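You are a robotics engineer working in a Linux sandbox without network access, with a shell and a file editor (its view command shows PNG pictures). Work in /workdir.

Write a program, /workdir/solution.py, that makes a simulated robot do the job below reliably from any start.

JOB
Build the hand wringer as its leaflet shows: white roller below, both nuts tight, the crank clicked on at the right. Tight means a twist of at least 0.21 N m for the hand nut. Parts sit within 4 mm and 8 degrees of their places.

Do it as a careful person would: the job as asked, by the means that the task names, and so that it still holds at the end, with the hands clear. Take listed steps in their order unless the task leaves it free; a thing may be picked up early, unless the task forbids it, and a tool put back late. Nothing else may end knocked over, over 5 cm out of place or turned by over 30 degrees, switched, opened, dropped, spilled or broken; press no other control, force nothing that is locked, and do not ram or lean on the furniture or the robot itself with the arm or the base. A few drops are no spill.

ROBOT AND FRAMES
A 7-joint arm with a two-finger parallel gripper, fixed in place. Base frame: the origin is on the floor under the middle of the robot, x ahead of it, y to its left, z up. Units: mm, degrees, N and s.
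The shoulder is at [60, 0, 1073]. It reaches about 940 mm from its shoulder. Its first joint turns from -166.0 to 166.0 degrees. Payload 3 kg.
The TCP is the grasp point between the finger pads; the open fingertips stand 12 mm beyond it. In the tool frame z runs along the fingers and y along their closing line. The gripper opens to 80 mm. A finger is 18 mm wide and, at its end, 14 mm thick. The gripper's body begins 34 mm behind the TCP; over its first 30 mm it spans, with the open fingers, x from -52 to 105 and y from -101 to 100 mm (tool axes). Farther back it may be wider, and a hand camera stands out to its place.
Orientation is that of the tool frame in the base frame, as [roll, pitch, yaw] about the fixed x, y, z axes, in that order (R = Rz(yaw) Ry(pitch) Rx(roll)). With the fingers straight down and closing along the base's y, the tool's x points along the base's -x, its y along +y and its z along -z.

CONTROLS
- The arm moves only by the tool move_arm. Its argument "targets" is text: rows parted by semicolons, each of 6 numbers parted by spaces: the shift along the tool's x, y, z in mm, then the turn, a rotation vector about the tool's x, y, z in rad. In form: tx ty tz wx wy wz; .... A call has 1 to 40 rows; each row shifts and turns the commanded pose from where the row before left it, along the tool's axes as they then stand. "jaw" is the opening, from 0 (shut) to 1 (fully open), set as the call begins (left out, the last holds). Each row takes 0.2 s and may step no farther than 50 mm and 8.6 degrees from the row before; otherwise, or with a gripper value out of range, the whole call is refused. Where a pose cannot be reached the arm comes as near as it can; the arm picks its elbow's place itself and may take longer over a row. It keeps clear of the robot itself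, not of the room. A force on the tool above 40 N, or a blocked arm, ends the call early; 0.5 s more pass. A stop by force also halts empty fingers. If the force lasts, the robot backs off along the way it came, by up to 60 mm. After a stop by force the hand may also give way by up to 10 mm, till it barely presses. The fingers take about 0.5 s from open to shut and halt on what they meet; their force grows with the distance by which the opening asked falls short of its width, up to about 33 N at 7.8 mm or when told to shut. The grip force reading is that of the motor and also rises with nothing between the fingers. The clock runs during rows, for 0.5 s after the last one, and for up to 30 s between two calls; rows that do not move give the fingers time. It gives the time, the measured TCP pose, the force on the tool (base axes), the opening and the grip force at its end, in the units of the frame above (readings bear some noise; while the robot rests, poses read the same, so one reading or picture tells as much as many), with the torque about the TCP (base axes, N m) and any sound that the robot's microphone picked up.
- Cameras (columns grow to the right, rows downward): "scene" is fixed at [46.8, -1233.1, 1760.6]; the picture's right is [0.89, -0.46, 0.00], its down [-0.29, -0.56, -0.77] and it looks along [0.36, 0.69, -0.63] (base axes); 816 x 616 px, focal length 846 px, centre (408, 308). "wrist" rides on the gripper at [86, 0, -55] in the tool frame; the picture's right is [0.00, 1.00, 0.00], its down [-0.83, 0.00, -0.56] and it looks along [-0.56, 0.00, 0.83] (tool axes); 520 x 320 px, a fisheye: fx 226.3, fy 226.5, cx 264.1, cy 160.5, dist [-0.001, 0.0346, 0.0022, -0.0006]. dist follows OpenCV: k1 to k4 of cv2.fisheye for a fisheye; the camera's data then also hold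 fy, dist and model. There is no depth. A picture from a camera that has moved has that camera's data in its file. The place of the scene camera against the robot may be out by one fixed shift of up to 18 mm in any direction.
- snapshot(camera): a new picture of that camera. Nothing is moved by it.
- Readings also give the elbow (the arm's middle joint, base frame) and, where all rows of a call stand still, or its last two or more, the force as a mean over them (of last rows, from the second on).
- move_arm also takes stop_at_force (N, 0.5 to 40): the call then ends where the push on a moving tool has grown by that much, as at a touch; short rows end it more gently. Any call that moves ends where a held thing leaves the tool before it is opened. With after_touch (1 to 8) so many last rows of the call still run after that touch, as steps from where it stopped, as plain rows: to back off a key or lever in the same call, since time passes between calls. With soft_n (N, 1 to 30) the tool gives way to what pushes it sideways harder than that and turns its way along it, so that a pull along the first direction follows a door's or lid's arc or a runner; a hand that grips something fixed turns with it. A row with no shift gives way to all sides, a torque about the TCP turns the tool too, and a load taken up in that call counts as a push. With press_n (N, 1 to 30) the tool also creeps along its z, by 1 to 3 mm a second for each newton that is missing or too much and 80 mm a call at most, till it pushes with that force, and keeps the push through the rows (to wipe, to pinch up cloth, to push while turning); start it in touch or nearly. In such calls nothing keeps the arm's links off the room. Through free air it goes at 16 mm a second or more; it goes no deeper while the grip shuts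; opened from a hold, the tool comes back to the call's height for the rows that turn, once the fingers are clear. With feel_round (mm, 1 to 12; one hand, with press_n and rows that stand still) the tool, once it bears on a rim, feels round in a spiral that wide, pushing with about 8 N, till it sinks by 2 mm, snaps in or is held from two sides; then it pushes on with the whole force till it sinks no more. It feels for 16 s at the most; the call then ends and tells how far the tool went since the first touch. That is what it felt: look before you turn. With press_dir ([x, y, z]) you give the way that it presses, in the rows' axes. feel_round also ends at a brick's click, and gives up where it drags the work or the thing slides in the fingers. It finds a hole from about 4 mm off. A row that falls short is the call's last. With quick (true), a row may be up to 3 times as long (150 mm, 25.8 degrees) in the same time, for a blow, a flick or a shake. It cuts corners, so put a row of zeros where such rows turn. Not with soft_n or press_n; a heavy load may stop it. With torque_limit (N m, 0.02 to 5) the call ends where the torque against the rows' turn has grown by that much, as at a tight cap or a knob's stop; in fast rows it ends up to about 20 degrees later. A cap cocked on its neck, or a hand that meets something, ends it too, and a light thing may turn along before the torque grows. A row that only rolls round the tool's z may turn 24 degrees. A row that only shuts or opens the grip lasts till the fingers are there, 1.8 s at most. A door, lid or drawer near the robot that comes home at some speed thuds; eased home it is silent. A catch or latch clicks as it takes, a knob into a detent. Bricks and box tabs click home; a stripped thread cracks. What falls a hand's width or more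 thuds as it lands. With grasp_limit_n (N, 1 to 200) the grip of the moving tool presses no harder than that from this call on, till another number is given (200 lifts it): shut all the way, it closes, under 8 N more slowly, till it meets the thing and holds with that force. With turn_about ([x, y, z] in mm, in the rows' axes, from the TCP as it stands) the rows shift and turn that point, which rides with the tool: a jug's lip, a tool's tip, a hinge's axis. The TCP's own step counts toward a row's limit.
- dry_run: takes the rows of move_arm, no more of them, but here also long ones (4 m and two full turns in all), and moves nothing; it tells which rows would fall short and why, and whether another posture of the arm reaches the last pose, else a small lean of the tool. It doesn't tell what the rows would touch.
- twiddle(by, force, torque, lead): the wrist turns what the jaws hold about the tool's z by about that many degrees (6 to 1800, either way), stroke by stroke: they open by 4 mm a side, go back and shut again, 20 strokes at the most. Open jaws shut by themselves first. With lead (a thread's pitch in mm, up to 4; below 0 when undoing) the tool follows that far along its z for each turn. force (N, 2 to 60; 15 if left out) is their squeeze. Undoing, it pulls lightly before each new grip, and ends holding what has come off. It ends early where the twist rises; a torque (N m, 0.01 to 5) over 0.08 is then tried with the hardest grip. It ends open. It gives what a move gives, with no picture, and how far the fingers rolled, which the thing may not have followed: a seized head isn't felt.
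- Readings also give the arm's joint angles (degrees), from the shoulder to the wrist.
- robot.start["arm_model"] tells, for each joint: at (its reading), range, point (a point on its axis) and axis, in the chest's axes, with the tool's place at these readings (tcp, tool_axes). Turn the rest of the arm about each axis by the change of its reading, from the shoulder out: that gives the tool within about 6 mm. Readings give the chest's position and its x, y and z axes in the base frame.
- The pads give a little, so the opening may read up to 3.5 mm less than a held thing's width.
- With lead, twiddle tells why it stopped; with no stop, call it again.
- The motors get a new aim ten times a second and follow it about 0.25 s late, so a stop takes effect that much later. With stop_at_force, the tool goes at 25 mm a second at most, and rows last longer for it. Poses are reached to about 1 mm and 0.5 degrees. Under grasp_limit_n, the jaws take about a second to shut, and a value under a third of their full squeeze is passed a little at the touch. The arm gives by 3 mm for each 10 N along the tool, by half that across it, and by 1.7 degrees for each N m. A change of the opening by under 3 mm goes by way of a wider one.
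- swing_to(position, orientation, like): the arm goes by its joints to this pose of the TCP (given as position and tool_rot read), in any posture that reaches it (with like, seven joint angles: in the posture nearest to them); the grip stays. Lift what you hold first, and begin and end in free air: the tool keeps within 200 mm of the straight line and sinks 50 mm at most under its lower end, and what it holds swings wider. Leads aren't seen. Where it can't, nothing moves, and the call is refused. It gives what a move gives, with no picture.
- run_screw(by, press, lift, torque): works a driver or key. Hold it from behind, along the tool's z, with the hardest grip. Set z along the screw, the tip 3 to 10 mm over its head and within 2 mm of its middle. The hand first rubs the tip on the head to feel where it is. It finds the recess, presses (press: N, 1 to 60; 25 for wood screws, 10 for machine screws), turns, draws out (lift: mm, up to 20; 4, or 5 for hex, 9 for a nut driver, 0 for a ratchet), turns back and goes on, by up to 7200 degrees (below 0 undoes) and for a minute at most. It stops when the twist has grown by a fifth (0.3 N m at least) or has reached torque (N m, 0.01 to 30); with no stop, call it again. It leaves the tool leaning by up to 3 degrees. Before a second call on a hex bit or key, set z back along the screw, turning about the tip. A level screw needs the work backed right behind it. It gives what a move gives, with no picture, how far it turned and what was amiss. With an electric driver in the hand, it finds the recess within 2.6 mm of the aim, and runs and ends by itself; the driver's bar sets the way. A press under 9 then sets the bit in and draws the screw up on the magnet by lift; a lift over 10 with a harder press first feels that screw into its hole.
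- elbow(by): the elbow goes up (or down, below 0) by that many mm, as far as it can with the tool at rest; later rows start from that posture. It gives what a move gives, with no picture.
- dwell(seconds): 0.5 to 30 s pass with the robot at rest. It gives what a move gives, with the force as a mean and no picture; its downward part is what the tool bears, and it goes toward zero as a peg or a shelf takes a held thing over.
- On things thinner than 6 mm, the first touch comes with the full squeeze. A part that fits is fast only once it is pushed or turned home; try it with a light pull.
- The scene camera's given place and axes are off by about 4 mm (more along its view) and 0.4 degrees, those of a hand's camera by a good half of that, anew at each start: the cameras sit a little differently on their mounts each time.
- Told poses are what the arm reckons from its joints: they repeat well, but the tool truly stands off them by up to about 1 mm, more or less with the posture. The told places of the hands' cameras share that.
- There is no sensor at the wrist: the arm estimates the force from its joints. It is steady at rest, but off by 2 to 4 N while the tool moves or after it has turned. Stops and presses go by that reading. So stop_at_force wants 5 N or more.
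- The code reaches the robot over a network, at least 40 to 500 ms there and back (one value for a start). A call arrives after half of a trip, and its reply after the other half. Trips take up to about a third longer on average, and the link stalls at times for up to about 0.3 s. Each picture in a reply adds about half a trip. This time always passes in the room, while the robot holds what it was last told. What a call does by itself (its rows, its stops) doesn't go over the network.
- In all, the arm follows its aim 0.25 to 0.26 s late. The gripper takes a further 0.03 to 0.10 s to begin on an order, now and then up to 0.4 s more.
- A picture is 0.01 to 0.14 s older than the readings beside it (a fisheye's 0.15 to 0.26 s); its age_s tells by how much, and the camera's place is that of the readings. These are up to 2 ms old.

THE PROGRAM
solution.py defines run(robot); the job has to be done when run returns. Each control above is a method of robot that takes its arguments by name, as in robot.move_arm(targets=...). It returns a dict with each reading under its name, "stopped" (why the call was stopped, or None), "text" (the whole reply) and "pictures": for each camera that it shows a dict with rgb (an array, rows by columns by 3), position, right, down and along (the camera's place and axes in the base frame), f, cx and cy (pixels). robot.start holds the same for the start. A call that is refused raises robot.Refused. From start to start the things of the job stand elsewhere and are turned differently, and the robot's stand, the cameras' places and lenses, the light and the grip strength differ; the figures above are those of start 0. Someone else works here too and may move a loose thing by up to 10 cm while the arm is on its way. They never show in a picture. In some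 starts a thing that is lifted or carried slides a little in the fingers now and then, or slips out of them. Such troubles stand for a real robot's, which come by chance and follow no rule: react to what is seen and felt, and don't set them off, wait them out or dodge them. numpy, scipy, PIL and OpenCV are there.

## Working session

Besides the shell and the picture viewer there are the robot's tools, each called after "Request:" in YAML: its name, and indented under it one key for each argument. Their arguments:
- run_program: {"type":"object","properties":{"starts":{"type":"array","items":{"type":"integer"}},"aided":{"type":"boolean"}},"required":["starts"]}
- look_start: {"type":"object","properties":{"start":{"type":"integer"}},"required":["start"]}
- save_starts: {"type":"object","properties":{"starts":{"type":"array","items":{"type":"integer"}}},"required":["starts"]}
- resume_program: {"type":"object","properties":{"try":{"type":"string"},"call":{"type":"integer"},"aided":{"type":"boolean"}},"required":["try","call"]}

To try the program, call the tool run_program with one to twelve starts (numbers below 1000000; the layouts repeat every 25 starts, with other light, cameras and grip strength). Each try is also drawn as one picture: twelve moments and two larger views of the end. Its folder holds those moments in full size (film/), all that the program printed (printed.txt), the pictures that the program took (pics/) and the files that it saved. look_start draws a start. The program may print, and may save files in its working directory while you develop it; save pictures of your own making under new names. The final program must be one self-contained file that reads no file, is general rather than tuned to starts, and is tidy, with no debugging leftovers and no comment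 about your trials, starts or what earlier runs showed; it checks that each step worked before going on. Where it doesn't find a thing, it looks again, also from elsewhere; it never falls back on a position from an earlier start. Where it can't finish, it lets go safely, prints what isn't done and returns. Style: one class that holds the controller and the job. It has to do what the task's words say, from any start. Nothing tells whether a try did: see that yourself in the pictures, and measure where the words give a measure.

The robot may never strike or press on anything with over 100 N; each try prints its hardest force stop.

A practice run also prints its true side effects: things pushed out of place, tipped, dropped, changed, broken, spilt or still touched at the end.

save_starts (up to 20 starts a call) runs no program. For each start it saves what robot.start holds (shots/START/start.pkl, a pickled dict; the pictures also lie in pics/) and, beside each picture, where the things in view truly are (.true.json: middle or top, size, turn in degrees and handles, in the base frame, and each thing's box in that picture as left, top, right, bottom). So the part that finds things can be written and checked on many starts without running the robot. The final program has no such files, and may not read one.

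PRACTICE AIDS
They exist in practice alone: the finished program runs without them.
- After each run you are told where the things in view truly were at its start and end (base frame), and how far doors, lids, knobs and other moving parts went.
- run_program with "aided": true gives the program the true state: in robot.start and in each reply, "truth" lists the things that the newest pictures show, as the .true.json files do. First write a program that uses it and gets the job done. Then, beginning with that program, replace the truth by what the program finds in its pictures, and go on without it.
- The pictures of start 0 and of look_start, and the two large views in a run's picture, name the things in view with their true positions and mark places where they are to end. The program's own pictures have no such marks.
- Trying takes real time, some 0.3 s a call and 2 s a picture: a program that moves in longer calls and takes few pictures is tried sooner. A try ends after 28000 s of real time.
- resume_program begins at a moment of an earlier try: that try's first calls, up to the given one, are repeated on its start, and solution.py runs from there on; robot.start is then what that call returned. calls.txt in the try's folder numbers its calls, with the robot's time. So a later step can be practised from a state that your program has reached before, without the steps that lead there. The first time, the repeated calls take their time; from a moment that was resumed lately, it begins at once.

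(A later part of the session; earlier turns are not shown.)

Request:
run_program:
  starts: [4,8,21]
  aided: true

```text
start 4: the program ran to its end; ended at 577 s after 298 calls; force stops 0; side effects: none; picture: runs/010_start4/film.png
truly, at the start (base frame, mm): drain pan middle [490.0, 624.0, 750.0], turned 31.0 degrees; bearing block middle [135.0, 542.0, 742.0], turned 177.0 degrees; bearing block middle [209.0, 409.0, 762.0], turned 99.0 degrees; bearing block middle [344.0, 460.0, 762.0], turned -68.0 degrees; bearing block middle [361.0, 369.0, 762.0], turned -176.0 degrees; pressure pad middle [285.0, 566.0, 755.0], turned 31.0 degrees; buffer middle [285.0, 344.0, 752.0], turned 19.0 degrees; pressure pad middle [183.0, 612.0, 743.0], turned -128.0 degrees; buffer middle [303.0, 491.0, 752.0], turned 38.0 degrees; drive roller middle [528.0, 255.0, 765.0], turned 45.0 degrees; top roller middle [466.0, 211.0, 765.0], turned 45.0 degrees; top beam middle [823.0, 24.0, 749.0], turned 45.0 degrees; hand nut middle [765.0, 150.0, 750.0], turned -76.0 degrees; hand nut middle [839.0, 129.0, 750.0], turned 41.0 degrees; crank middle [714.0, 9.0, 771.0], turned -122.0 degrees; wringer board middle [551.0, 296.0, 747.0], turned -45.0 degrees
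truly, at the end (base frame, mm): drain pan middle [612.0, 357.0, 766.0], turned 135.0 degrees; bearing block middle [700.0, 268.0, 848.0], turned 135.0 degrees; bearing block middle [523.0, 445.0, 848.0], turned -45.0 degrees; bearing block middle [700.0, 268.0, 807.0], turned 135.0 degrees; bearing block middle [522.0, 445.0, 807.0], turned 135.0 degrees; pressure pad middle [523.0, 445.0, 881.0], turned 135.0 degrees; buffer middle [285.0, 344.0, 752.0], turned 19.0 degrees; pressure pad middle [700.0, 268.0, 881.0], turned 134.0 degrees; buffer middle [339.0, 491.0, 752.0], turned 107.0 degrees; drive roller middle [619.0, 348.0, 820.0], turned 45.0 degrees; top roller middle [611.0, 357.0, 861.0], turned 45.0 degrees; top beam middle [823.0, 24.0, 749.0], turned 45.0 degrees; hand nut middle [765.0, 150.0, 750.0], turned -76.0 degrees; hand nut middle [839.0, 129.0, 750.0], turned 41.0 degrees; crank middle [714.0, 9.0, 771.0], turned -122.0 degrees; wringer frame middle [611.0, 356.0, 835.0], turned -45.0 degrees
CRASH ^^^^^^^^^^^^^^^^^^^^^^^^^^^^^^^^^^^^^^^^^^^^^^^^^^^^^^^^^^^^^^^^^
  File "solution.py", line 973, in swing
    self.settle(target)
    ~~~~~~~~~~~^^^^^^^^
  File "solution.py", line 884, in settle
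    raise Lost("a part slipped out of the fingers")
<run_path>.Lost: a part slipped out of the fingers

start 8: the program ran to its end; ended at 165 s after 77 calls; force stops 0; side effects: none; picture: runs/010_start8/film.png
truly, at the start (base frame, mm): drain pan middle [379.0, 653.0, 752.0], turned 133.0 degrees; bearing block middle [96.0, 590.0, 762.0], turned -1.0 degrees; bearing block middle [203.0, 422.0, 762.0], turned 27.0 degrees; bearing block middle [271.0, 428.0, 762.0], turned -128.0 degrees; bearing block middle [148.0, 713.0, 750.0], turned 25.0 degrees; pressure pad middle [247.0, 728.0, 755.0], turned 67.0 degrees; buffer middle [257.0, 660.0, 752.0], turned 81.0 degrees; pressure pad middle [154.0, 608.0, 755.0], turned 63.0 degrees; buffer middle [351.0, 590.0, 752.0], turned 76.0 degrees; drive roller middle [458.0, 326.0, 765.0], turned 45.0 degrees; top roller middle [395.0, 282.0, 765.0], turned 45.0 degrees; top beam middle [793.0, 83.0, 749.0], turned 57.0 degrees; hand nut middle [753.0, 298.0, 750.0], turned 35.0 degrees; hand nut middle [756.0, 207.0, 750.0], turned -2.0 degrees; crank middle [604.0, 123.0, 771.0], turned -104.0 degrees; wringer board middle [480.0, 367.0, 747.0], turned -45.0 degrees
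truly, at the end (base frame, mm): drain pan middle [540.0, 428.0, 766.0], turned 135.0 degrees; bearing block middle [96.0, 590.0, 762.0], turned -1.0 degrees; bearing block middle [217.0, 435.0, 762.0], turned 28.0 degrees; bearing block middle [452.0, 516.0, 807.0], turned 135.0 degrees; bearing block middle [148.0, 713.0, 750.0], turned 25.0 degrees; pressure pad middle [247.0, 728.0, 755.0], turned 67.0 degrees; buffer middle [257.0, 660.0, 752.0], turned 81.0 degrees; pressure pad middle [154.0, 608.0, 755.0], turned 63.0 degrees; buffer middle [351.0, 590.0, 752.0], turned 76.0 degrees; drive roller middle [458.0, 326.0, 765.0], turned 45.0 degrees; top roller middle [395.0, 282.0, 765.0], turned 45.0 degrees; top beam middle [793.0, 83.0, 749.0], turned 57.0 degrees; hand nut middle [753.0, 298.0, 750.0], turned 35.0 degrees; hand nut middle [756.0, 207.0, 750.0], turned -2.0 degrees; crank middle [604.0, 124.0, 771.0], turned -104.0 degrees; wringer board middle [480.0, 367.0, 747.0], turned -45.0 degrees
CRASH ^^^^^^^^^^^^^^^^^^^^^^^^^^^^^^^^^^^^^^^^^^^^^^^^^^^^^^^^^^^^^^^^^
  File "solution.py", line 973, in swing
    self.settle(target)
    ~~~~~~~~~~~^^^^^^^^
  File "solution.py", line 884, in settle
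    raise Lost("a part slipped out of the fingers")
<run_path>.Lost: a part slipped out of the fingers

start 21: the program ran to its end; ended at 480 s after 251 calls; force stops 0; side effects: none; picture: runs/010_start21/film.png
truly, at the start (base frame, mm): drain pan middle [381.0, 622.0, 752.0], turned -45.0 degrees; bearing block middle [238.0, 653.0, 762.0], turned 144.0 degrees; bearing block middle [257.0, 385.0, 762.0], turned 91.0 degrees; bearing block middle [238.0, 542.0, 762.0], turned 66.0 degrees; bearing block middle [412.0, 511.0, 762.0], turned 45.0 degrees; pressure pad middle [180.0, 638.0, 743.0], turned -42.0 degrees; buffer middle [113.0, 584.0, 740.0], turned 112.0 degrees; pressure pad middle [432.0, 673.0, 748.0], turned -175.0 degrees; buffer middle [320.0, 452.0, 752.0], turned 101.0 degrees; drive roller middle [493.0, 291.0, 765.0], turned 45.0 degrees; top roller middle [431.0, 247.0, 765.0], turned 45.0 degrees; top beam middle [792.0, -41.0, 748.0], turned -44.0 degrees; hand nut middle [769.0, 255.0, 750.0], turned 50.0 degrees; hand nut middle [804.0, 168.0, 750.0], turned 46.0 degrees; crank middle [719.0, 184.0, 771.0], turned -52.0 degrees; wringer frame middle [576.0, 392.0, 835.0], turned -45.0 degrees
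truly, at the end (base frame, mm): drain pan middle [575.0, 391.0, 766.0], turned 135.0 degrees; bearing block middle [487.0, 480.0, 848.0], turned 135.0 degrees; bearing block middle [664.0, 303.0, 807.0], turned -46.0 degrees; bearing block middle [664.0, 303.0, 848.0], turned -45.0 degrees; bearing block middle [487.0, 481.0, 807.0], turned -45.0 degrees; pressure pad middle [487.0, 480.0, 881.0], turned -46.0 degrees; buffer middle [113.0, 584.0, 740.0], turned 112.0 degrees; pressure pad middle [432.0, 674.0, 748.0], turned -176.0 degrees; buffer middle [320.0, 452.0, 752.0], turned 101.0 degrees; drive roller middle [585.0, 382.0, 820.0], turned 45.0 degrees; top roller middle [575.0, 392.0, 861.0], turned 45.0 degrees; top beam middle [792.0, -41.0, 748.0], turned -44.0 degrees; hand nut middle [769.0, 255.0, 750.0], turned 50.0 degrees; hand nut middle [804.0, 168.0, 750.0], turned 46.0 degrees; crank middle [719.0, 184.0, 771.0], turned -52.0 degrees; wringer frame middle [576.0, 392.0, 835.0], turned -45.0 degrees
CRASH t.kind.middle), self.plan(part, step)
                                                       ~~~~~~~~~^^^^^^^^^^^^
  File "solution.py", line 1256, in plan
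    raise Trouble(f"the {part.kind.name} cannot be gripped where it lies")
<run_path>.Trouble: the pressure pad cannot be gripped where it lies
```

```bash
cd /workdir && ls && wc -l src/* dev/* && cat build.py && cat dev/harness.py && cat lg
```

```text
build.py
dev
lg
pics
resume.txt
runs
shots
solution.py
src
start0
v
   151 src/a_geom.py
   169 src/b_parts.py
   132 src/c_arm.py
   171 src/d_search.py
   204 src/d_vision.py
   196 src/e_motion.py
   125 src/f_find.py
   214 src/g_grip.py
    84 src/h_build.py
    43 dev/base.py
    53 dev/cam.py
    30 dev/col.py
    46 dev/e1.py
    38 dev/e2.py
    14 dev/f1.py
     9 dev/f2.py
    38 dev/f3.py
    24 dev/f4.py
    13 dev/f5.py
    24 dev/f6.py
   133 dev/fitdev.py
     6 dev/g1.py
     5 dev/g2.py
    26 dev/g3.py
    16 dev/g4.py
    34 dev/g5.py
    10 dev/g6.py
    10 dev/g7.py
     5 dev/g8.py
    24 dev/hand.py
    58 dev/harness.py
    25 dev/k1.py
    28 dev/off.py
    42 dev/p1.py
    16 dev/p2.py
     6 dev/sub.py
  2222 total
import sys,glob,re
order=['a_geom','c_arm','b_parts','d_vision','d_search','e_motion']+[f[4:-3] for f in sorted(glob.glob('src/[f-z]_*.py'))]
t=''.join(''.join(l for l in open(f'src/{n}.py') if '# BUILD' not in l) for n in order)
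if len(sys.argv)==1: t=''.join(l for l in t.splitlines(True) if '# DEV' not in l)
for f in sys.argv[1:]: t+='\n\n'+open(f).read()
t=re.sub(r'\n{4,}','\n\n\n',t)
open('solution.py','w').write(t); compile(t,'solution.py','exec')
import pickle, os, io, json, traceback
np.set_printoptions(suppress=True, linewidth=220, precision=2)
_D = Record(log=None, pics=[], seen=[], calls=0, w=None, truth=None, t0=time.process_time())
_KINDS = {k.name: k for k in (FRAME, PAN, BLOCK, PAD, BUFFER, BEAM, NUT, CRANK, WHITE_ROLLER, BLUE_ROLLER, BOARD)}
def _f(a):
    if isinstance(a, np.ndarray) and a.shape == (4, 4): a = np.r_[a[:3, 3], Rotation.from_matrix(a[:3, :3]).as_euler('xyz', degrees=True)]
    if isinstance(a, np.ndarray): return '[' + ' '.join('%.2f' % x if abs(x) < 10 else '%.1f' % x for x in a.ravel()) + ']'
    if isinstance(a, (float, np.floating)): return '%.2f' % a
    return str(a)
def LOG(*a):
    _D.log.write(' '.join(_f(x) for x in a) + '\n'); _D.log.flush()
def KEEP(picture, view):
    _D.pics.append(dict(pic=picture, tool=view.tool, width=view.width, call=_D.calls)); return len(_D.pics) - 1
def SEEN(what, part, views, T=None):
    T = part.pose if T is None else T
    _D.seen.append((what, part.kind.name, T, [getattr(v, 'index', -1) for v in views]))
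    LOG(' #%d' % (len(_D.seen) - 1), what, part.kind.name, inv(_D.w.frame) @ T, 'score', getattr(part, 'score', 0), 'pics', _D.seen[-1][3])
def TRUTH(*names):
    for t in _D.truth or ():
        p = apply(inv(_D.w.frame), t['centre'])
        if any(n in t['name'] for n in names) and abs(p[0]) < 220 and abs(p[1]) < 70: LOG('  truth', t['name'], p, t['tilt'], t['foot_top_z'])
class _Robot:
    def __init__(s, r): s.r, s.start, s.Refused = r, r.start, r.Refused
    def __getattr__(s, n):
        def call(**k):
            try: r = getattr(s.r, n)(**k)
            except s.Refused as e:
                _D.calls += 1; LOG('   c%d' % _D.calls, n, 'REFUSED', e); raise
            _D.calls += 1
            if n == 'snapshot': _D.truth = r.get('truth')
            if 'position' in r:
                F = _D.w.frame if _D.w is not None and _D.w.frame is not None else np.eye(4)
                extra = {a: b for a, b in r.items() if a not in ('position', 'tool_rot', 'contact_force', 'ft_torque', 'width', 'grip_force', 'joint angles', 'elbow', 'chest position', 'chest axes', 'time_s', 'text', 'truth', 'pictures', "joints allow a turn about the tool's z of") and b}
                known = tuple(r) + ('Moved', 'Done')
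                text = ' / '.join(l for l in r['text'].splitlines() if l.strip() and not l.startswith(known))
                LOG('   c%d' % _D.calls, 't%.0f' % r['time_s'], n[:5], ' '.join('%s=%s' % (a, _f(b)) for a, b in k.items() if a not in ('targets', 'position', 'orientation', 'like')), apply(inv(F), r['position']), 'F', np.array(r['contact_force']) @ F[:3, :3], 'w', r['width'], extra or '', text)
            return r
        return call
class _P(pickle.Pickler):
    def persistent_id(s, o): return o.name if isinstance(o, Record) and hasattr(o, 'sketch') else None
class _U(pickle.Unpickler):
    def persistent_load(s, n): return _KINDS[n]
def MARK(name):
    LOG('== MARK', name, 'call', _D.calls, 'cpu %.0f' % (time.process_time() - _D.t0))
    with open('state_%d.pkl' % _D.calls, 'wb') as f: _P(f).dump({k: v for k, v in vars(_D.w).items() if k not in ('robot', 'reply')})
def run(robot):
    _D.log = open('log.txt', 'w'); robot = _Robot(robot)
    try:
        if robot.start.get('time_s', 1) > 0:
            path = open('/workdir/resume.txt').read().strip()
            w = _D.w = Wringer.__new__(Wringer); w.card = None; vars(w).update(_U(open(path, 'rb')).load()); w.robot = robot
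            _D.calls = int(path.split('_')[-1][:-4]); w.reply = dict(stopped=None, text='')
        else: w = _D.w = Wringer(robot)
        (globals().get('EXPERIMENT') or Wringer.work)(w)
    except Exception:
        LOG(traceback.format_exc()); print('CRASH', traceback.format_exc()[-300:])
    finally:
        pickle.dump(dict(pics=_D.pics, seen=_D.seen, mount=_D.w.mount, frame=_D.w.frame, board=_D.w.board, wood=_D.w.wood), open('seen.pkl', 'wb'))
#!/bin/bash
# lg run [grep pattern]
sed -e "s/{'mean force': \[[^]]*\]}//; s/; the commanded pose now lies on the row's line, as far along as the tool got//; s/the force on the tool changed by as much as was asked/touch/; s/, 'stopped in row.*//" /workdir/runs/$1*/log.txt | grep -v '^  File\|^     \|^    [a-z~^]' | grep -E "${2:-.}" | cut -c1-${3:-220}
```

```bash
cd /workdir && cat src/a_geom.py src/c_arm.py src/b_parts.py
```

```text
"""Builds the hand wringer in the order of its leaflet.

Every part is a small solid model. Its pose, lying or held, comes from fitting the model's edges to
pictures of the hand camera. Grips are chosen by reach and clearance. Lengths are in mm, poses 4 x 4.
"""
import itertools
import time
from types import SimpleNamespace as Record

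import cv2
import numpy as np
from scipy import ndimage
from scipy.spatial.transform import Rotation

EX, EY, EZ = np.eye(3)


# ---------------------------------------------------------------- poses

def unit(v):
    v = np.asarray(v, float)
    return v / (np.linalg.norm(v, axis=-1, keepdims=True) + 1e-12)


def pose(at=(0, 0, 0), axes=np.eye(3)):
    T = np.eye(4)
    T[:3, :3], T[:3, 3] = axes, at
    return T


def shift(x=0.0, y=0.0, z=0.0):
    return pose((x, y, z))


def turn(axis, degrees):
    return pose(axes=Rotation.from_rotvec(unit(axis) * np.radians(degrees)).as_matrix())


def twist(step):
    """The pose for a shift and a rotation vector."""
    return pose(step[:3], Rotation.from_rotvec(step[3:]).as_matrix())


def untwist(T):
    return np.r_[T[:3, 3], Rotation.from_matrix(T[:3, :3]).as_rotvec()]


def inv(T):
    return pose(-T[:3, :3].T @ T[:3, 3], T[:3, :3].T)


def apply(T, points):
    return np.asarray(points, float) @ T[:3, :3].T + T[:3, 3]


def gap(A, B):
    """Distance and angle (degrees) between two poses."""
    step = untwist(inv(A) @ B)
    return np.linalg.norm(step[:3]), np.degrees(np.linalg.norm(step[3:]))


def between(A, B, share):
    step = untwist(inv(A) @ B)
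    return A @ twist(step * share)


def aimed(z, x, at=(0, 0, 0)):
    """The pose with this z axis and its x axis as near to x as can be."""
    z = unit(z)
    x = unit(np.asarray(x, float) - np.dot(x, z) * z)
    return pose(at, np.column_stack([x, np.cross(z, x), z]))


def angle(a, b):
    return np.degrees(np.arccos(np.clip(np.dot(unit(a), unit(b)), -1, 1)))


def heading(v):
    return np.degrees(np.arctan2(v[1], v[0]))


# ---------------------------------------------------------------- solids

def prism(outline, low, high, axis=2, smooth=False):
    """A convex outline (counter-clockwise) drawn out along an axis."""
    outline = np.asarray(outline, float)
    order = np.argsort([(axis + 1) % 3, (axis + 2) % 3, axis])
    lift = lambda flat, level: np.c_[flat, np.full(len(flat), level)][:, order]
    foot, top, along = lift(outline, low), lift(outline, high), np.eye(3)[axis]
    side = unit(np.cross(np.roll(foot, -1, 0) - foot, along))
    edges = []
    for i in range(len(outline)):
        j = (i + 1) % len(outline)
        edges += [(foot[i], foot[j], side[i], -along, False), (top[i], top[j], side[i], along, False),
                  (foot[j], top[j], side[i], side[j], smooth)]
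    return Record(corners=np.r_[foot, top], edges=edges, normals=np.r_[side, [-along, along]],
                  levels=np.r_[(side * foot).sum(1), -low, high])


def box(x0, x1, y0, y1, z0, z1):
    (x0, x1), (y0, y1) = sorted((x0, x1)), sorted((y0, y1))
    return prism([(x0, y0), (x1, y0), (x1, y1), (x0, y1)], z0, z1)


def rod(radius, low, high, at=(0, 0), axis=2, sides=24):
    a = np.arange(sides) * 2 * np.pi / sides
    return prism(np.c_[np.cos(a), np.sin(a)] * radius + at, low, high, axis, smooth=sides > 8)


def hull(pieces):
    """A union of convex pieces."""
    return Record(pieces=pieces, normals=np.concatenate([p.normals for p in pieces]),
                  levels=np.concatenate([p.levels for p in pieces]),
                  first=np.cumsum([0] + [len(p.levels) for p in pieces[:-1]]),
                  corners=np.concatenate([p.corners for p in pieces]))


def solid(pieces, bores=(), spacing=1.5):
    """A hull with points along its true edges and along the rims of its bores."""
    body, rows = hull(pieces), []
    for is_rim, group in enumerate((pieces, bores)):
        for a, b, n1, n2, smooth in (edge for piece in group for edge in piece.edges):
            if is_rim and smooth:
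                continue
            length = np.linalg.norm(b - a)
            count = max(1, round(length / spacing))
            traits = np.r_[(b - a) / length, n2 if is_rim else n1, n2, smooth, is_rim, length / count]
            rows.append(np.c_[a + np.outer(np.arange(count) + 0.5, b - a) / count, np.tile(traits, (count, 1))])
    rows = np.concatenate(rows)
    at, n1, n2 = rows[:, :3], rows[:, 6:9], rows[:, 9:12]
    across = unit(n1 - n2)
    covered = [inside(body, at + 0.1 * d) for d in (across, -across, unit(n1 + n2))]
    flush = (covered[0] != covered[1]) & ~covered[2]
    rows = rows[~(flush | (covered[0] & covered[1])) | (rows[:, 13] > 0)]
    body.points, body.tangents, body.n1, body.n2 = (rows[:, k:k + 3] for k in (0, 3, 6, 9))
    body.smooth, body.rim, body.lengths = rows[:, 12] > 0, rows[:, 13] > 0, rows[:, 14]
    return body


def inside(body, points):
    return (np.maximum.reduceat(points @ body.normals.T - body.levels, body.first, 1) < 0).any(1)


def blocked(body, eye, points, reach):
    """Which rays from the eye to the points meet the body within reach (1 is at the point)."""
    rate = ((points - eye) @ body.normals.T).astype(np.float32)
    rate[np.abs(rate) < 1e-6] = 1e-6
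    t = (body.levels - body.normals @ eye).astype(np.float32) / rate
    enter = np.maximum.reduceat(np.where(rate < 0, t, 0), body.first, 1)
    leave = np.minimum.reduceat(np.where(rate > 0, t, np.inf), body.first, 1)
    return (enter < np.minimum(leave, np.reshape(reach, (-1, 1)))).any(1)
from a_geom import *  # BUILD


# ---------------------------------------------------------------- kinematics

def read_arm(start):
    model = start["arm_model"]
    chest = pose(start["chest position"], np.transpose(start["chest axes"]))
    tool = chest @ pose(model["tcp"], np.transpose(model["tool_axes"]))
    axes = unit(np.array(model["axis"]) @ chest[:3, :3].T)
    cross = np.array([np.cross(np.eye(3), a) for a in axes])
    low, high = np.transpose(model["range"])
    return Record(at=np.array(model["at"]), points=apply(chest, model["point"]), axes=axes, cross=cross,
                  tool=twist(untwist(tool)), low=np.maximum(low, [-999, -999, -999, 30, -999, -999, -999]), high=high)


def forward(arm, joints):
    """Tool poses, joint points and joint axes for rows of joint angles."""
    a = np.radians(np.atleast_2d(joints) - arm.at)
    R, p = np.tile(np.eye(3), (len(a), 1, 1)), np.zeros((len(a), 3))
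    points, axes = np.empty((2, len(a), 7, 3))
    for i, K in enumerate(arm.cross):
        points[:, i], axes[:, i] = R @ arm.points[i] + p, R @ arm.axes[i]
        R = R @ (np.eye(3) + np.sin(a[:, i, None, None]) * K + (1 - np.cos(a[:, i, None, None])) * (K @ K))
        p = points[:, i] - R @ arm.points[i]
    T = np.tile(np.eye(4), (len(a), 1, 1))
    T[:, :3, :3], T[:, :3, 3] = R, p
    return T @ arm.tool, points, axes


def solve(arm, targets, seeds, rounds=12, free=(1, 1, 1, 1, 1, 1, 1), spare=0.0, wrap=False):
    """Damped least squares from the seeds. Gives the joint angles and how far each pose is missed."""
    targets = np.reshape(targets, (-1, 4, 4))
    q = np.array(np.broadcast_to(seeds, (len(targets), 7)), float)
    lever = 200.0
    for k in range(rounds + 1):
        T, points, axes = forward(arm, q)
        spin = Rotation.from_matrix(targets[:, :3, :3] @ T[:, :3, :3].transpose(0, 2, 1)).as_rotvec()
        error = np.c_[targets[:, :3, 3] - T[:, :3, 3], lever * spin]
        miss = np.linalg.norm(error, axis=1)
        if k == rounds or miss.max() < 0.05:
            break
        J = np.concatenate([np.cross(axes, T[:, None, :3, 3] - points), lever * axes], 2) * np.reshape(free, (7, 1))
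        error *= np.minimum(1, 120 / (miss + 1e-9))[:, None]
        damping = (20 + 15 * np.minimum(miss, 120))[:, None, None] * np.eye(6)
        q += np.degrees(J @ np.linalg.solve(J.transpose(0, 2, 1) @ J + damping, error[..., None]))[..., 0]
        count = 6 if wrap else 7
        q[:, :count] = np.clip(q, arm.low + spare, arm.high - spare)[:, :count]
    if wrap:
        middle = (arm.low[6] + arm.high[6]) / 2
        q[:, 6] = (q[:, 6] - middle + 180) % 360 - 180 + middle
    return q, miss


def postures(arm, targets):
    """Elbow-up joint angles for each pose, and the degrees left to the nearest limit (below 0: out of reach)."""
    targets = np.reshape(targets, (-1, 4, 4))
    wrist = targets[:, :3, 3] - 207 * targets[:, :3, 2] - arm.points[1]
    seeds = np.tile([0.0, 20, 0, 110, 0, 50, 0], (len(targets), 1))
    seeds[:, 0] = heading(wrist.T)
    q, miss = solve(arm, targets, seeds, 30, free=(1, 1, 0, 1, 1, 1, 1), wrap=True)
    return q, np.where(miss < 0.5, leeway(arm, q), -miss)


def slant(tools):
    """What it costs that the fingers do not point straight down."""
    return np.where(tools[..., 2, 2] < -0.3, 0.4 * np.degrees(np.arccos(np.clip(-tools[..., 2, 2], -1, 1))), np.inf)


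def leeway(arm, q):
    return np.minimum(q - arm.low, arm.high - q).min(-1)


# ---------------------------------------------------------------- clearance

def crate(x0, x1, y0, y1, z0, z1):
    """A box as 3 x 5 numbers: its axes, its middle and its half sizes."""
    low, high = np.array([x0, y0, z0], float), np.array([x1, y1, z1], float)
    return np.c_[np.eye(3), (low + high) / 2, np.abs(high - low) / 2]


def moved(T, crates):
    """Crates carried along by one pose or by each of several."""
    T, crates = np.asarray(T)[..., None, :, :], np.asarray(crates)
    out = T[..., :3, :3] @ crates
    out[..., 3] += T[..., :3, 3]
    out[..., 4] = crates[..., 4]
    return out


def round_crates(radius, low, high, at=(0, 0)):
    """Three crates that make up a six-sided bar along z."""
    bar = [crate(-radius * 0.577, radius * 0.577, -radius, radius, low, high)]
    return [moved(shift(*at) @ turn(EZ, a), bar)[0] for a in (0, 60, 120)]


def separation(movers, fixed, most=30.0):
    """For each set of moving crates, the least distance to the fixed ones (by separating axes)."""
    result = np.full(len(movers), float(most))
    local = np.einsum("nkmi,mij->nkmj", movers[:, :, None, :, 3] - fixed[:, :, 3], fixed[:, :, :3])
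    apart = np.linalg.norm(np.maximum(np.abs(local) - fixed[:, :, 4], 0), axis=-1)
    n, k, m = np.nonzero(apart < np.linalg.norm(movers[..., 4], axis=-1)[..., None] + most)
    a, b = movers[n, k], fixed[m]
    for by_edges in (False, True):
        A, B = a[:, :, :3].transpose(0, 2, 1), b[:, :, :3].transpose(0, 2, 1)
        axes = np.cross(A[:, :, None], B[:, None]).reshape(-1, 9, 3) if by_edges else np.concatenate([A, B], 1)
        axes = unit(axes + 1e-9)
        spans = np.abs(axes @ a[:, :, :3]) @ a[:, :, 4:] + np.abs(axes @ b[:, :, :3]) @ b[:, :, 4:]
        widest = (np.abs(axes @ (a - b)[:, :, 3:4]) - spans)[..., 0].max(1)
        best = np.maximum(widest, best) if by_edges else widest
        close = best < most
        a, b, n, best = a[close], b[close], n[close], best[close]
    np.minimum.at(result, n, best)
    return result


def hand_crates(opening):
    half = opening / 2
    fingers = [crate(-wide, wide, side * (half + inner), side * (half + outer), low, high) for side in (1, -1)
               for wide, inner, outer, low, high in ((9, 0, 14.5, 0, 12), (9.5, 0, 18, -8, 0),
                                                     (10.5, 3, 23, -20, -8), (11, 3, 27, -36, -20))]
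    return np.array(fingers + [
        crate(-21, 21, -101, 101, -50, -34), crate(-27, 27, -102, 102, -70, -50), crate(-32, 32, -104, 104, -100, -70),
        crate(-53, -28, -22, 22, -89, -44), crate(74, 111, -14, 14, -84, -46), crate(30, 80, -6, 6, -95, -62),
        crate(-46, 46, -92, 100, -155, -100), crate(-48, 48, -48, 48, -260, -155)])


def forearm_crates(points, axes):
    """The forearm and the wrist housing, from the joints' points and axes."""
    T = np.tile(np.eye(4), (len(points), 1, 1))
    T[:, :3] = np.stack([np.cross(axes[:, 5], axes[:, 4]), axes[:, 5], axes[:, 4], points[:, 5]], -1)
    return moved(T, [crate(-55, 55, -125, 56, -330, 54)])
from c_arm import *  # BUILD


# ---------------------------------------------------------------- the kit
# The frame's axes: x to the right along the rollers, y away from the robot, z up from the board.

POST_X, STUD_Y, POST_TOP, STUD_TOP, SILL, DECK = 125.0, 20.5, 158.0, 187.0, 44.0, 12.0
BLOCK_HIGH, AXLE_HIGH, PAD_THICK, BEAM_THICK, NUT_HIGH, BOARD_THICK = 40.5, 33.5, 12.0, 14.0, 17.0, 12.0
SHAFT_END, HUB_HIGH = 168.0, 18.0
SIDES = (-1, 1)
BOARD_AT = shift(0, -85)

# Ranges of brightness, tint and blueness (logarithms, measured against the wood of the board).
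RED = (-9, 9), (0.45, 9), (-9, 9)
GREEN = (-9, 9), (-9, -0.3), (-9, 0.3)
BLUE = (-9, 9), (-0.4, -0.05), (0.48, 9)
BLACK = (-9, -0.6), (-0.09, 0.09), (0.08, 0.45)
WHITE = (-0.3, 9), (-0.055, 0.05), (0.13, 0.36)
STEEL = (-9, 9), (-0.055, 0.05), (0.13, 0.36)
CREAM = (-9, 9), (-0.13, -0.02), (-0.2, 0.19)
WOOD = (-9, 9), (-0.025, 0.2), (-0.4, 0.08)

UPRIGHT, OVER = np.eye(4), turn(EX, 180)
HALF_TURNS = [UPRIGHT, turn(EZ, 180)]
ALL_TURNS = [turn(EZ, a) for a in range(0, 360, 15)]


def grips(at, closing, width, cost=0.0, fitting=0, pitches=range(-180, 180, 10)):
    """Tool poses round one closing line. Up to the pitch `fitting` they serve to build the part in."""
    down = -EZ if abs(closing[2]) < 0.9 else EX
    return [Record(tool=pose(at) @ turn(closing, pitch) @ aimed(down, np.cross(side * closing, down)), width=width,
                   cost=cost, fitting=bool(fitting) and abs(pitch) <= fitting) for pitch in pitches for side in SIDES]


def kind(name, colour, pieces, crates, bores=(), alike=HALF_TURNS, rests=(UPRIGHT,), holds=(), spot=None, painted=None):
    """A sort of part. alike: turns that leave it the same; rests: ways to lie; spot: the middle of its colour;
    painted: which points bear that colour."""
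    size = np.ptp(np.concatenate([piece.corners for piece in pieces]), axis=0)
    spacing = np.clip(size.max() / 60, 1.0, 3.0)
    body = solid(pieces, bores, spacing)
    low = body.corners.min(0)
    cloud = low + size * np.random.default_rng(0).random((4000, 3))
    cloud = cloud[painted(*cloud.T)] if painted else cloud
    palm = moved(np.array([grip.tool for grip in holds]).reshape(-1, 4, 4), hand_crates(80)[8:])
    holds = [grip for grip, room in zip(holds, separation(palm, np.array(crates))) if room > 2]
    return Record(name=name, colour=colour, body=body, sketch=solid(pieces, bores, 3.5 * spacing), size=size,
                  middle=low + size / 2, spot=low + size / 2 if spot is None else np.array(spot, float),
                  core=cloud[inside(body, cloud)][:60], crates=np.array(crates), alike=alike, rests=rests, grips=holds)


def frame_kind():
    pieces, crates = [box(-145, 145, -65, 65, 0, DECK)], [crate(-145, 145, -65, 65, 0, DECK)]
    post = np.array([(13, DECK), (28, DECK), (28, POST_TOP), (15, POST_TOP), (13, POST_TOP - 5)])
    gusset = np.array([(28, DECK), (59, DECK), (28, 56)])
    for s in SIDES:
        x = sorted((s * (POST_X - 8), s * (POST_X + 8)))
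        pieces += [box(*x, -13, 13, DECK, SILL), rod(4, POST_TOP, STUD_TOP - 1.5, (s * POST_X, s * STUD_Y), sides=12)]
        crates += [crate(*x, -28, 28, DECK, SILL), crate(s * 121, s * 129, s * 16.5, s * 24.5, POST_TOP, STUD_TOP)]
        for g in SIDES:
            pieces += [prism((outline * (g, 1))[::g], *x, axis=0) for outline in (post, gusset)]
            crates += [crate(*x, g * y0, g * y1, DECK, top)
                       for y0, y1, top in ((13, 28, POST_TOP), (28, 43, 56), (43, 59, 35))]
    return kind("frame", GREEN, pieces, crates)


def block_kind():
    pieces = [box(-8.6, 8.6, -12.5, 12.5, 0, 28.5)]
    for s in SIDES:
        pieces += [box(s * 8.6, s * 12.5, -18, 18, 0, 28.5), box(-8.6, 8.6, s * 5.6, s * 12.5, 28.5, BLOCK_HIGH)]
        pieces += [box(s * 8.6, s * 12.5, g * 5.6, g * 18, 28.5, BLOCK_HIGH) for g in SIDES]
    holds = grips((0, 0, 28), EX, 25, fitting=30) + grips((0, 0, 16), EX, 25, 10) + grips((0, 0, 20), EZ, 40.5, 30)
    holds += [grip for s in SIDES for grip in grips((s * 9, 0, 28), EY, 36, 10)]
    return kind("bearing block", CREAM, pieces, [crate(-12.5, 12.5, -18, 18, 0, BLOCK_HIGH)], holds=holds,
                rests=(UPRIGHT, turn(EY, 90), turn(EX, 90), OVER))


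def pad_kind():
    pieces = [box(-8.6, 8.6, -12.5, 12.5, 0, PAD_THICK), rod(4, PAD_THICK, 25.5, sides=12)]
    pieces += [box(s * 8.6, s * 12.5, -18, 18, 0, PAD_THICK) for s in SIDES]
    holds = grips((0, 0, 12), EX, 25, fitting=30)
    holds += [grip for at in ((0, 0, 0), (0, 9, 8), (0, -9, 8)) for grip in grips(at, EX, 25, 10)]
    holds += [grip for s in SIDES for z in (4, 11) for grip in grips((s * 11, 0, z), EY, 36, 10)]
    holds += [grip for T in ALL_TURNS[:12] for grip in grips((0, 0, 27), T[:3, 0], 8, 25, pitches=range(-30, 31, 10))]
    return kind("pressure pad", BLACK, pieces, [crate(-12.5, 12.5, -18, 18, 0, PAD_THICK), crate(-4, 4, -4, 4, 12, 26)],
                rests=(UPRIGHT, turn(EY, 90), turn(EX, 90), turn(EY, 122), turn(EX, 136)), holds=holds, spot=(0, 0, 8))


def buffer_kind():
    flipped = [T @ shift(z=20) @ OVER for T in ALL_TURNS]
    holds = [grip for T in ALL_TURNS[:12] for z, cost in ((17, 0), (3, 0), (10, 5))
             for grip in grips((0, 0, z), T[:3, 0], 22, cost, fitting=180)]
    holds += grips((0, 0, 10), EZ, 20, 20)
    return kind("buffer", RED, [rod(11, 0, 20)], round_crates(11, 0, 20), [rod(4.6, 0, 20, sides=12)],
                ALL_TURNS + flipped, (UPRIGHT, turn(EY, 90)), holds)


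def nut_kind():
    sixths = ALL_TURNS[::4]
    holds = [grip for T in sixths[:3] for z in (14, 8) for grip in grips((0, 0, z), T[:3, 1], 29, fitting=z > 10)]
    return kind("hand nut", BLACK, [rod(16.7, 5, NUT_HIGH, sides=6), rod(9, 0, 5, sides=12)],
                round_crates(14.5, 0, NUT_HIGH), [rod(4.2, 0, NUT_HIGH, sides=12), rod(6.5, 16.9, NUT_HIGH, sides=16)],
                sixths, (UPRIGHT, OVER, turn(EX, 90)), holds, painted=lambda x, y, z: np.hypot(x, y) > 10)


def crank_kind():
    pieces = [rod(11, 0, HUB_HIGH), box(0, 64, -6.7, 6.7, 0.01, 7)]
    pieces += [rod(radius, low, high, (56, 0), sides=12) for radius, low, high in ((7.5, 7, 20), (9, 20, 48), (7.5, 48, 58))]
    crates = round_crates(11, 0, HUB_HIGH) + [crate(0, 64, -7, 7, 0, 7), crate(47, 65, -9, 9, 7, 58)]
    return kind("crank", GREEN, pieces, crates, alike=[UPRIGHT], spot=(8, 0, 9), painted=lambda x, y, z: x < 45,
                rests=(UPRIGHT, turn(EX, 90), turn(EX, -90)), holds=grips((0, 0, 13), EY, 22, fitting=60))


def pan_kind():
    pieces = [box(-99.7, 99.7, -27.6, 27.6, 0, 2)]
    for s in SIDES:
        pieces += [box(-99.7, 99.7, s * 25.6, s * 27.6, 2, 18.8), box(s * 97, s * 99.7, -25.6, 25.6, 2, 18.8)]
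    holds = [grip for x in range(-80, 81, 20) for grip in grips((x, 0, 17), EY, 56, abs(x), fitting=30 * (abs(x) < 50))]
    return kind("drain pan", STEEL, pieces, [crate(-100, 100, -28, 28, 0, 20)], holds=holds)


def beam_kind():
    holds = [grip for x in range(-60, 61, 20) for grip in grips((x, 0, 12), EY, 58, abs(x), fitting=30 * (abs(x) < 30))]
    return kind("top beam", WOOD, [box(-145, 145, -29, 29, 0, BEAM_THICK)], [crate(-145, 145, -29, 29, 0, BEAM_THICK)],
                [rod(5, 0, BEAM_THICK, (s * POST_X, s * STUD_Y), sides=16) for s in SIDES], holds=holds)


def roller_kind(name, colour, end):
    rolls = [turn(EX, a) for a in range(0, 360, 10)]
    pieces = [rod(radius, low, high, axis=0, sides=sides) for radius, low, high, sides in (
        (20, -105, 105, 36), (9, -111.5, -105, 16), (9, 105, 111.5, 16), (5, -142, -111.5, 16), (5, 111.5, end, 16))]
    crates = moved(turn(EY, 90), round_crates(20, -105, 105) + [crate(-5, 5, -5, 5, -142, end)])
    holds = [grip for x in (0, -20, 20) for grip in grips((x + (end - 142) / 4, 0, 2), EY, 40, abs(x), fitting=30)]
    return kind(name, colour, pieces, crates, alike=HALF_TURNS if end == 142 else [UPRIGHT], holds=holds, spot=(0, 0, 0))


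FRAME, PAN, BLOCK, PAD, BUFFER = frame_kind(), pan_kind(), block_kind(), pad_kind(), buffer_kind()
BEAM, NUT, CRANK = beam_kind(), nut_kind(), crank_kind()
WHITE_ROLLER, BLUE_ROLLER = roller_kind("white roller", WHITE, SHAFT_END), roller_kind("blue roller", BLUE, 142)


def step(name, sort, seat, entry, slack=1.0, easy=55):
    """A part's seat in the frame's axes. It meets the work `entry` above its seat (along the seat's z), may be let go
    up to `slack` above it, and is better gripped anew if the best grip costs more than `easy`."""
    return Record(name=name, kind=sort, seat=seat, entry=entry, slack=slack, easy=easy)


def pair(name, sort, level, top, slack=1.0, aside=0.0):
    return [step(f"{side} {name}", sort, shift(s * POST_X, s * aside, level), top - level, slack)
            for s, side in zip(SIDES, ("left", "right"))]


UPPER, PADS = SILL + BLOCK_HIGH, SILL + 2 * BLOCK_HIGH
LEAFLET = [
    step("drain pan", PAN, shift(z=DECK), 5),
    *pair("lower block", BLOCK, SILL, POST_TOP, 134 - SILL),
    step("white roller", WHITE_ROLLER, shift(z=SILL + AXLE_HIGH), 17),
    *pair("upper block", BLOCK, UPPER, POST_TOP, 134 - UPPER),
    step("blue roller", BLUE_ROLLER, shift(z=UPPER + AXLE_HIGH), 17),
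    *pair("pressure pad", PAD, PADS, POST_TOP, 21),
    *pair("buffer", BUFFER, PADS + PAD_THICK, POST_TOP, 5),
    step("top beam", BEAM, shift(z=POST_TOP), STUD_TOP - POST_TOP),
    *pair("hand nut", NUT, POST_TOP + BEAM_THICK, STUD_TOP, 6, STUD_Y),
    step("crank", CRANK, shift(SHAFT_END - 14, 0, SILL + AXLE_HIGH) @ turn(EY, 90), 14, easy=80)]

CARD = kind("leaflet", STEEL, [box(-210, 210, 0, 0.5, 0, 297)], [crate(-213, 213, -3, 130, -8, 300)])
BEHIND = moved(shift(0, 100, -BOARD_THICK) @ turn(EX, -26), [crate(-300, 320, 0, 150, 0, 300)])[0]
BOARD = kind("board", WOOD, [box(-440, 440, -165, 165, -BOARD_THICK, 0)], [
    crate(-1500, 1500, -210, 700, -100, -BOARD_THICK), crate(-440, 440, -165, 165, -BOARD_THICK, 0),
    *(crate(x - 7, x + 7, y - 12, y + 12, 0, 23) for x in (-POST_X, POST_X) for y in (-45, -120))])
```

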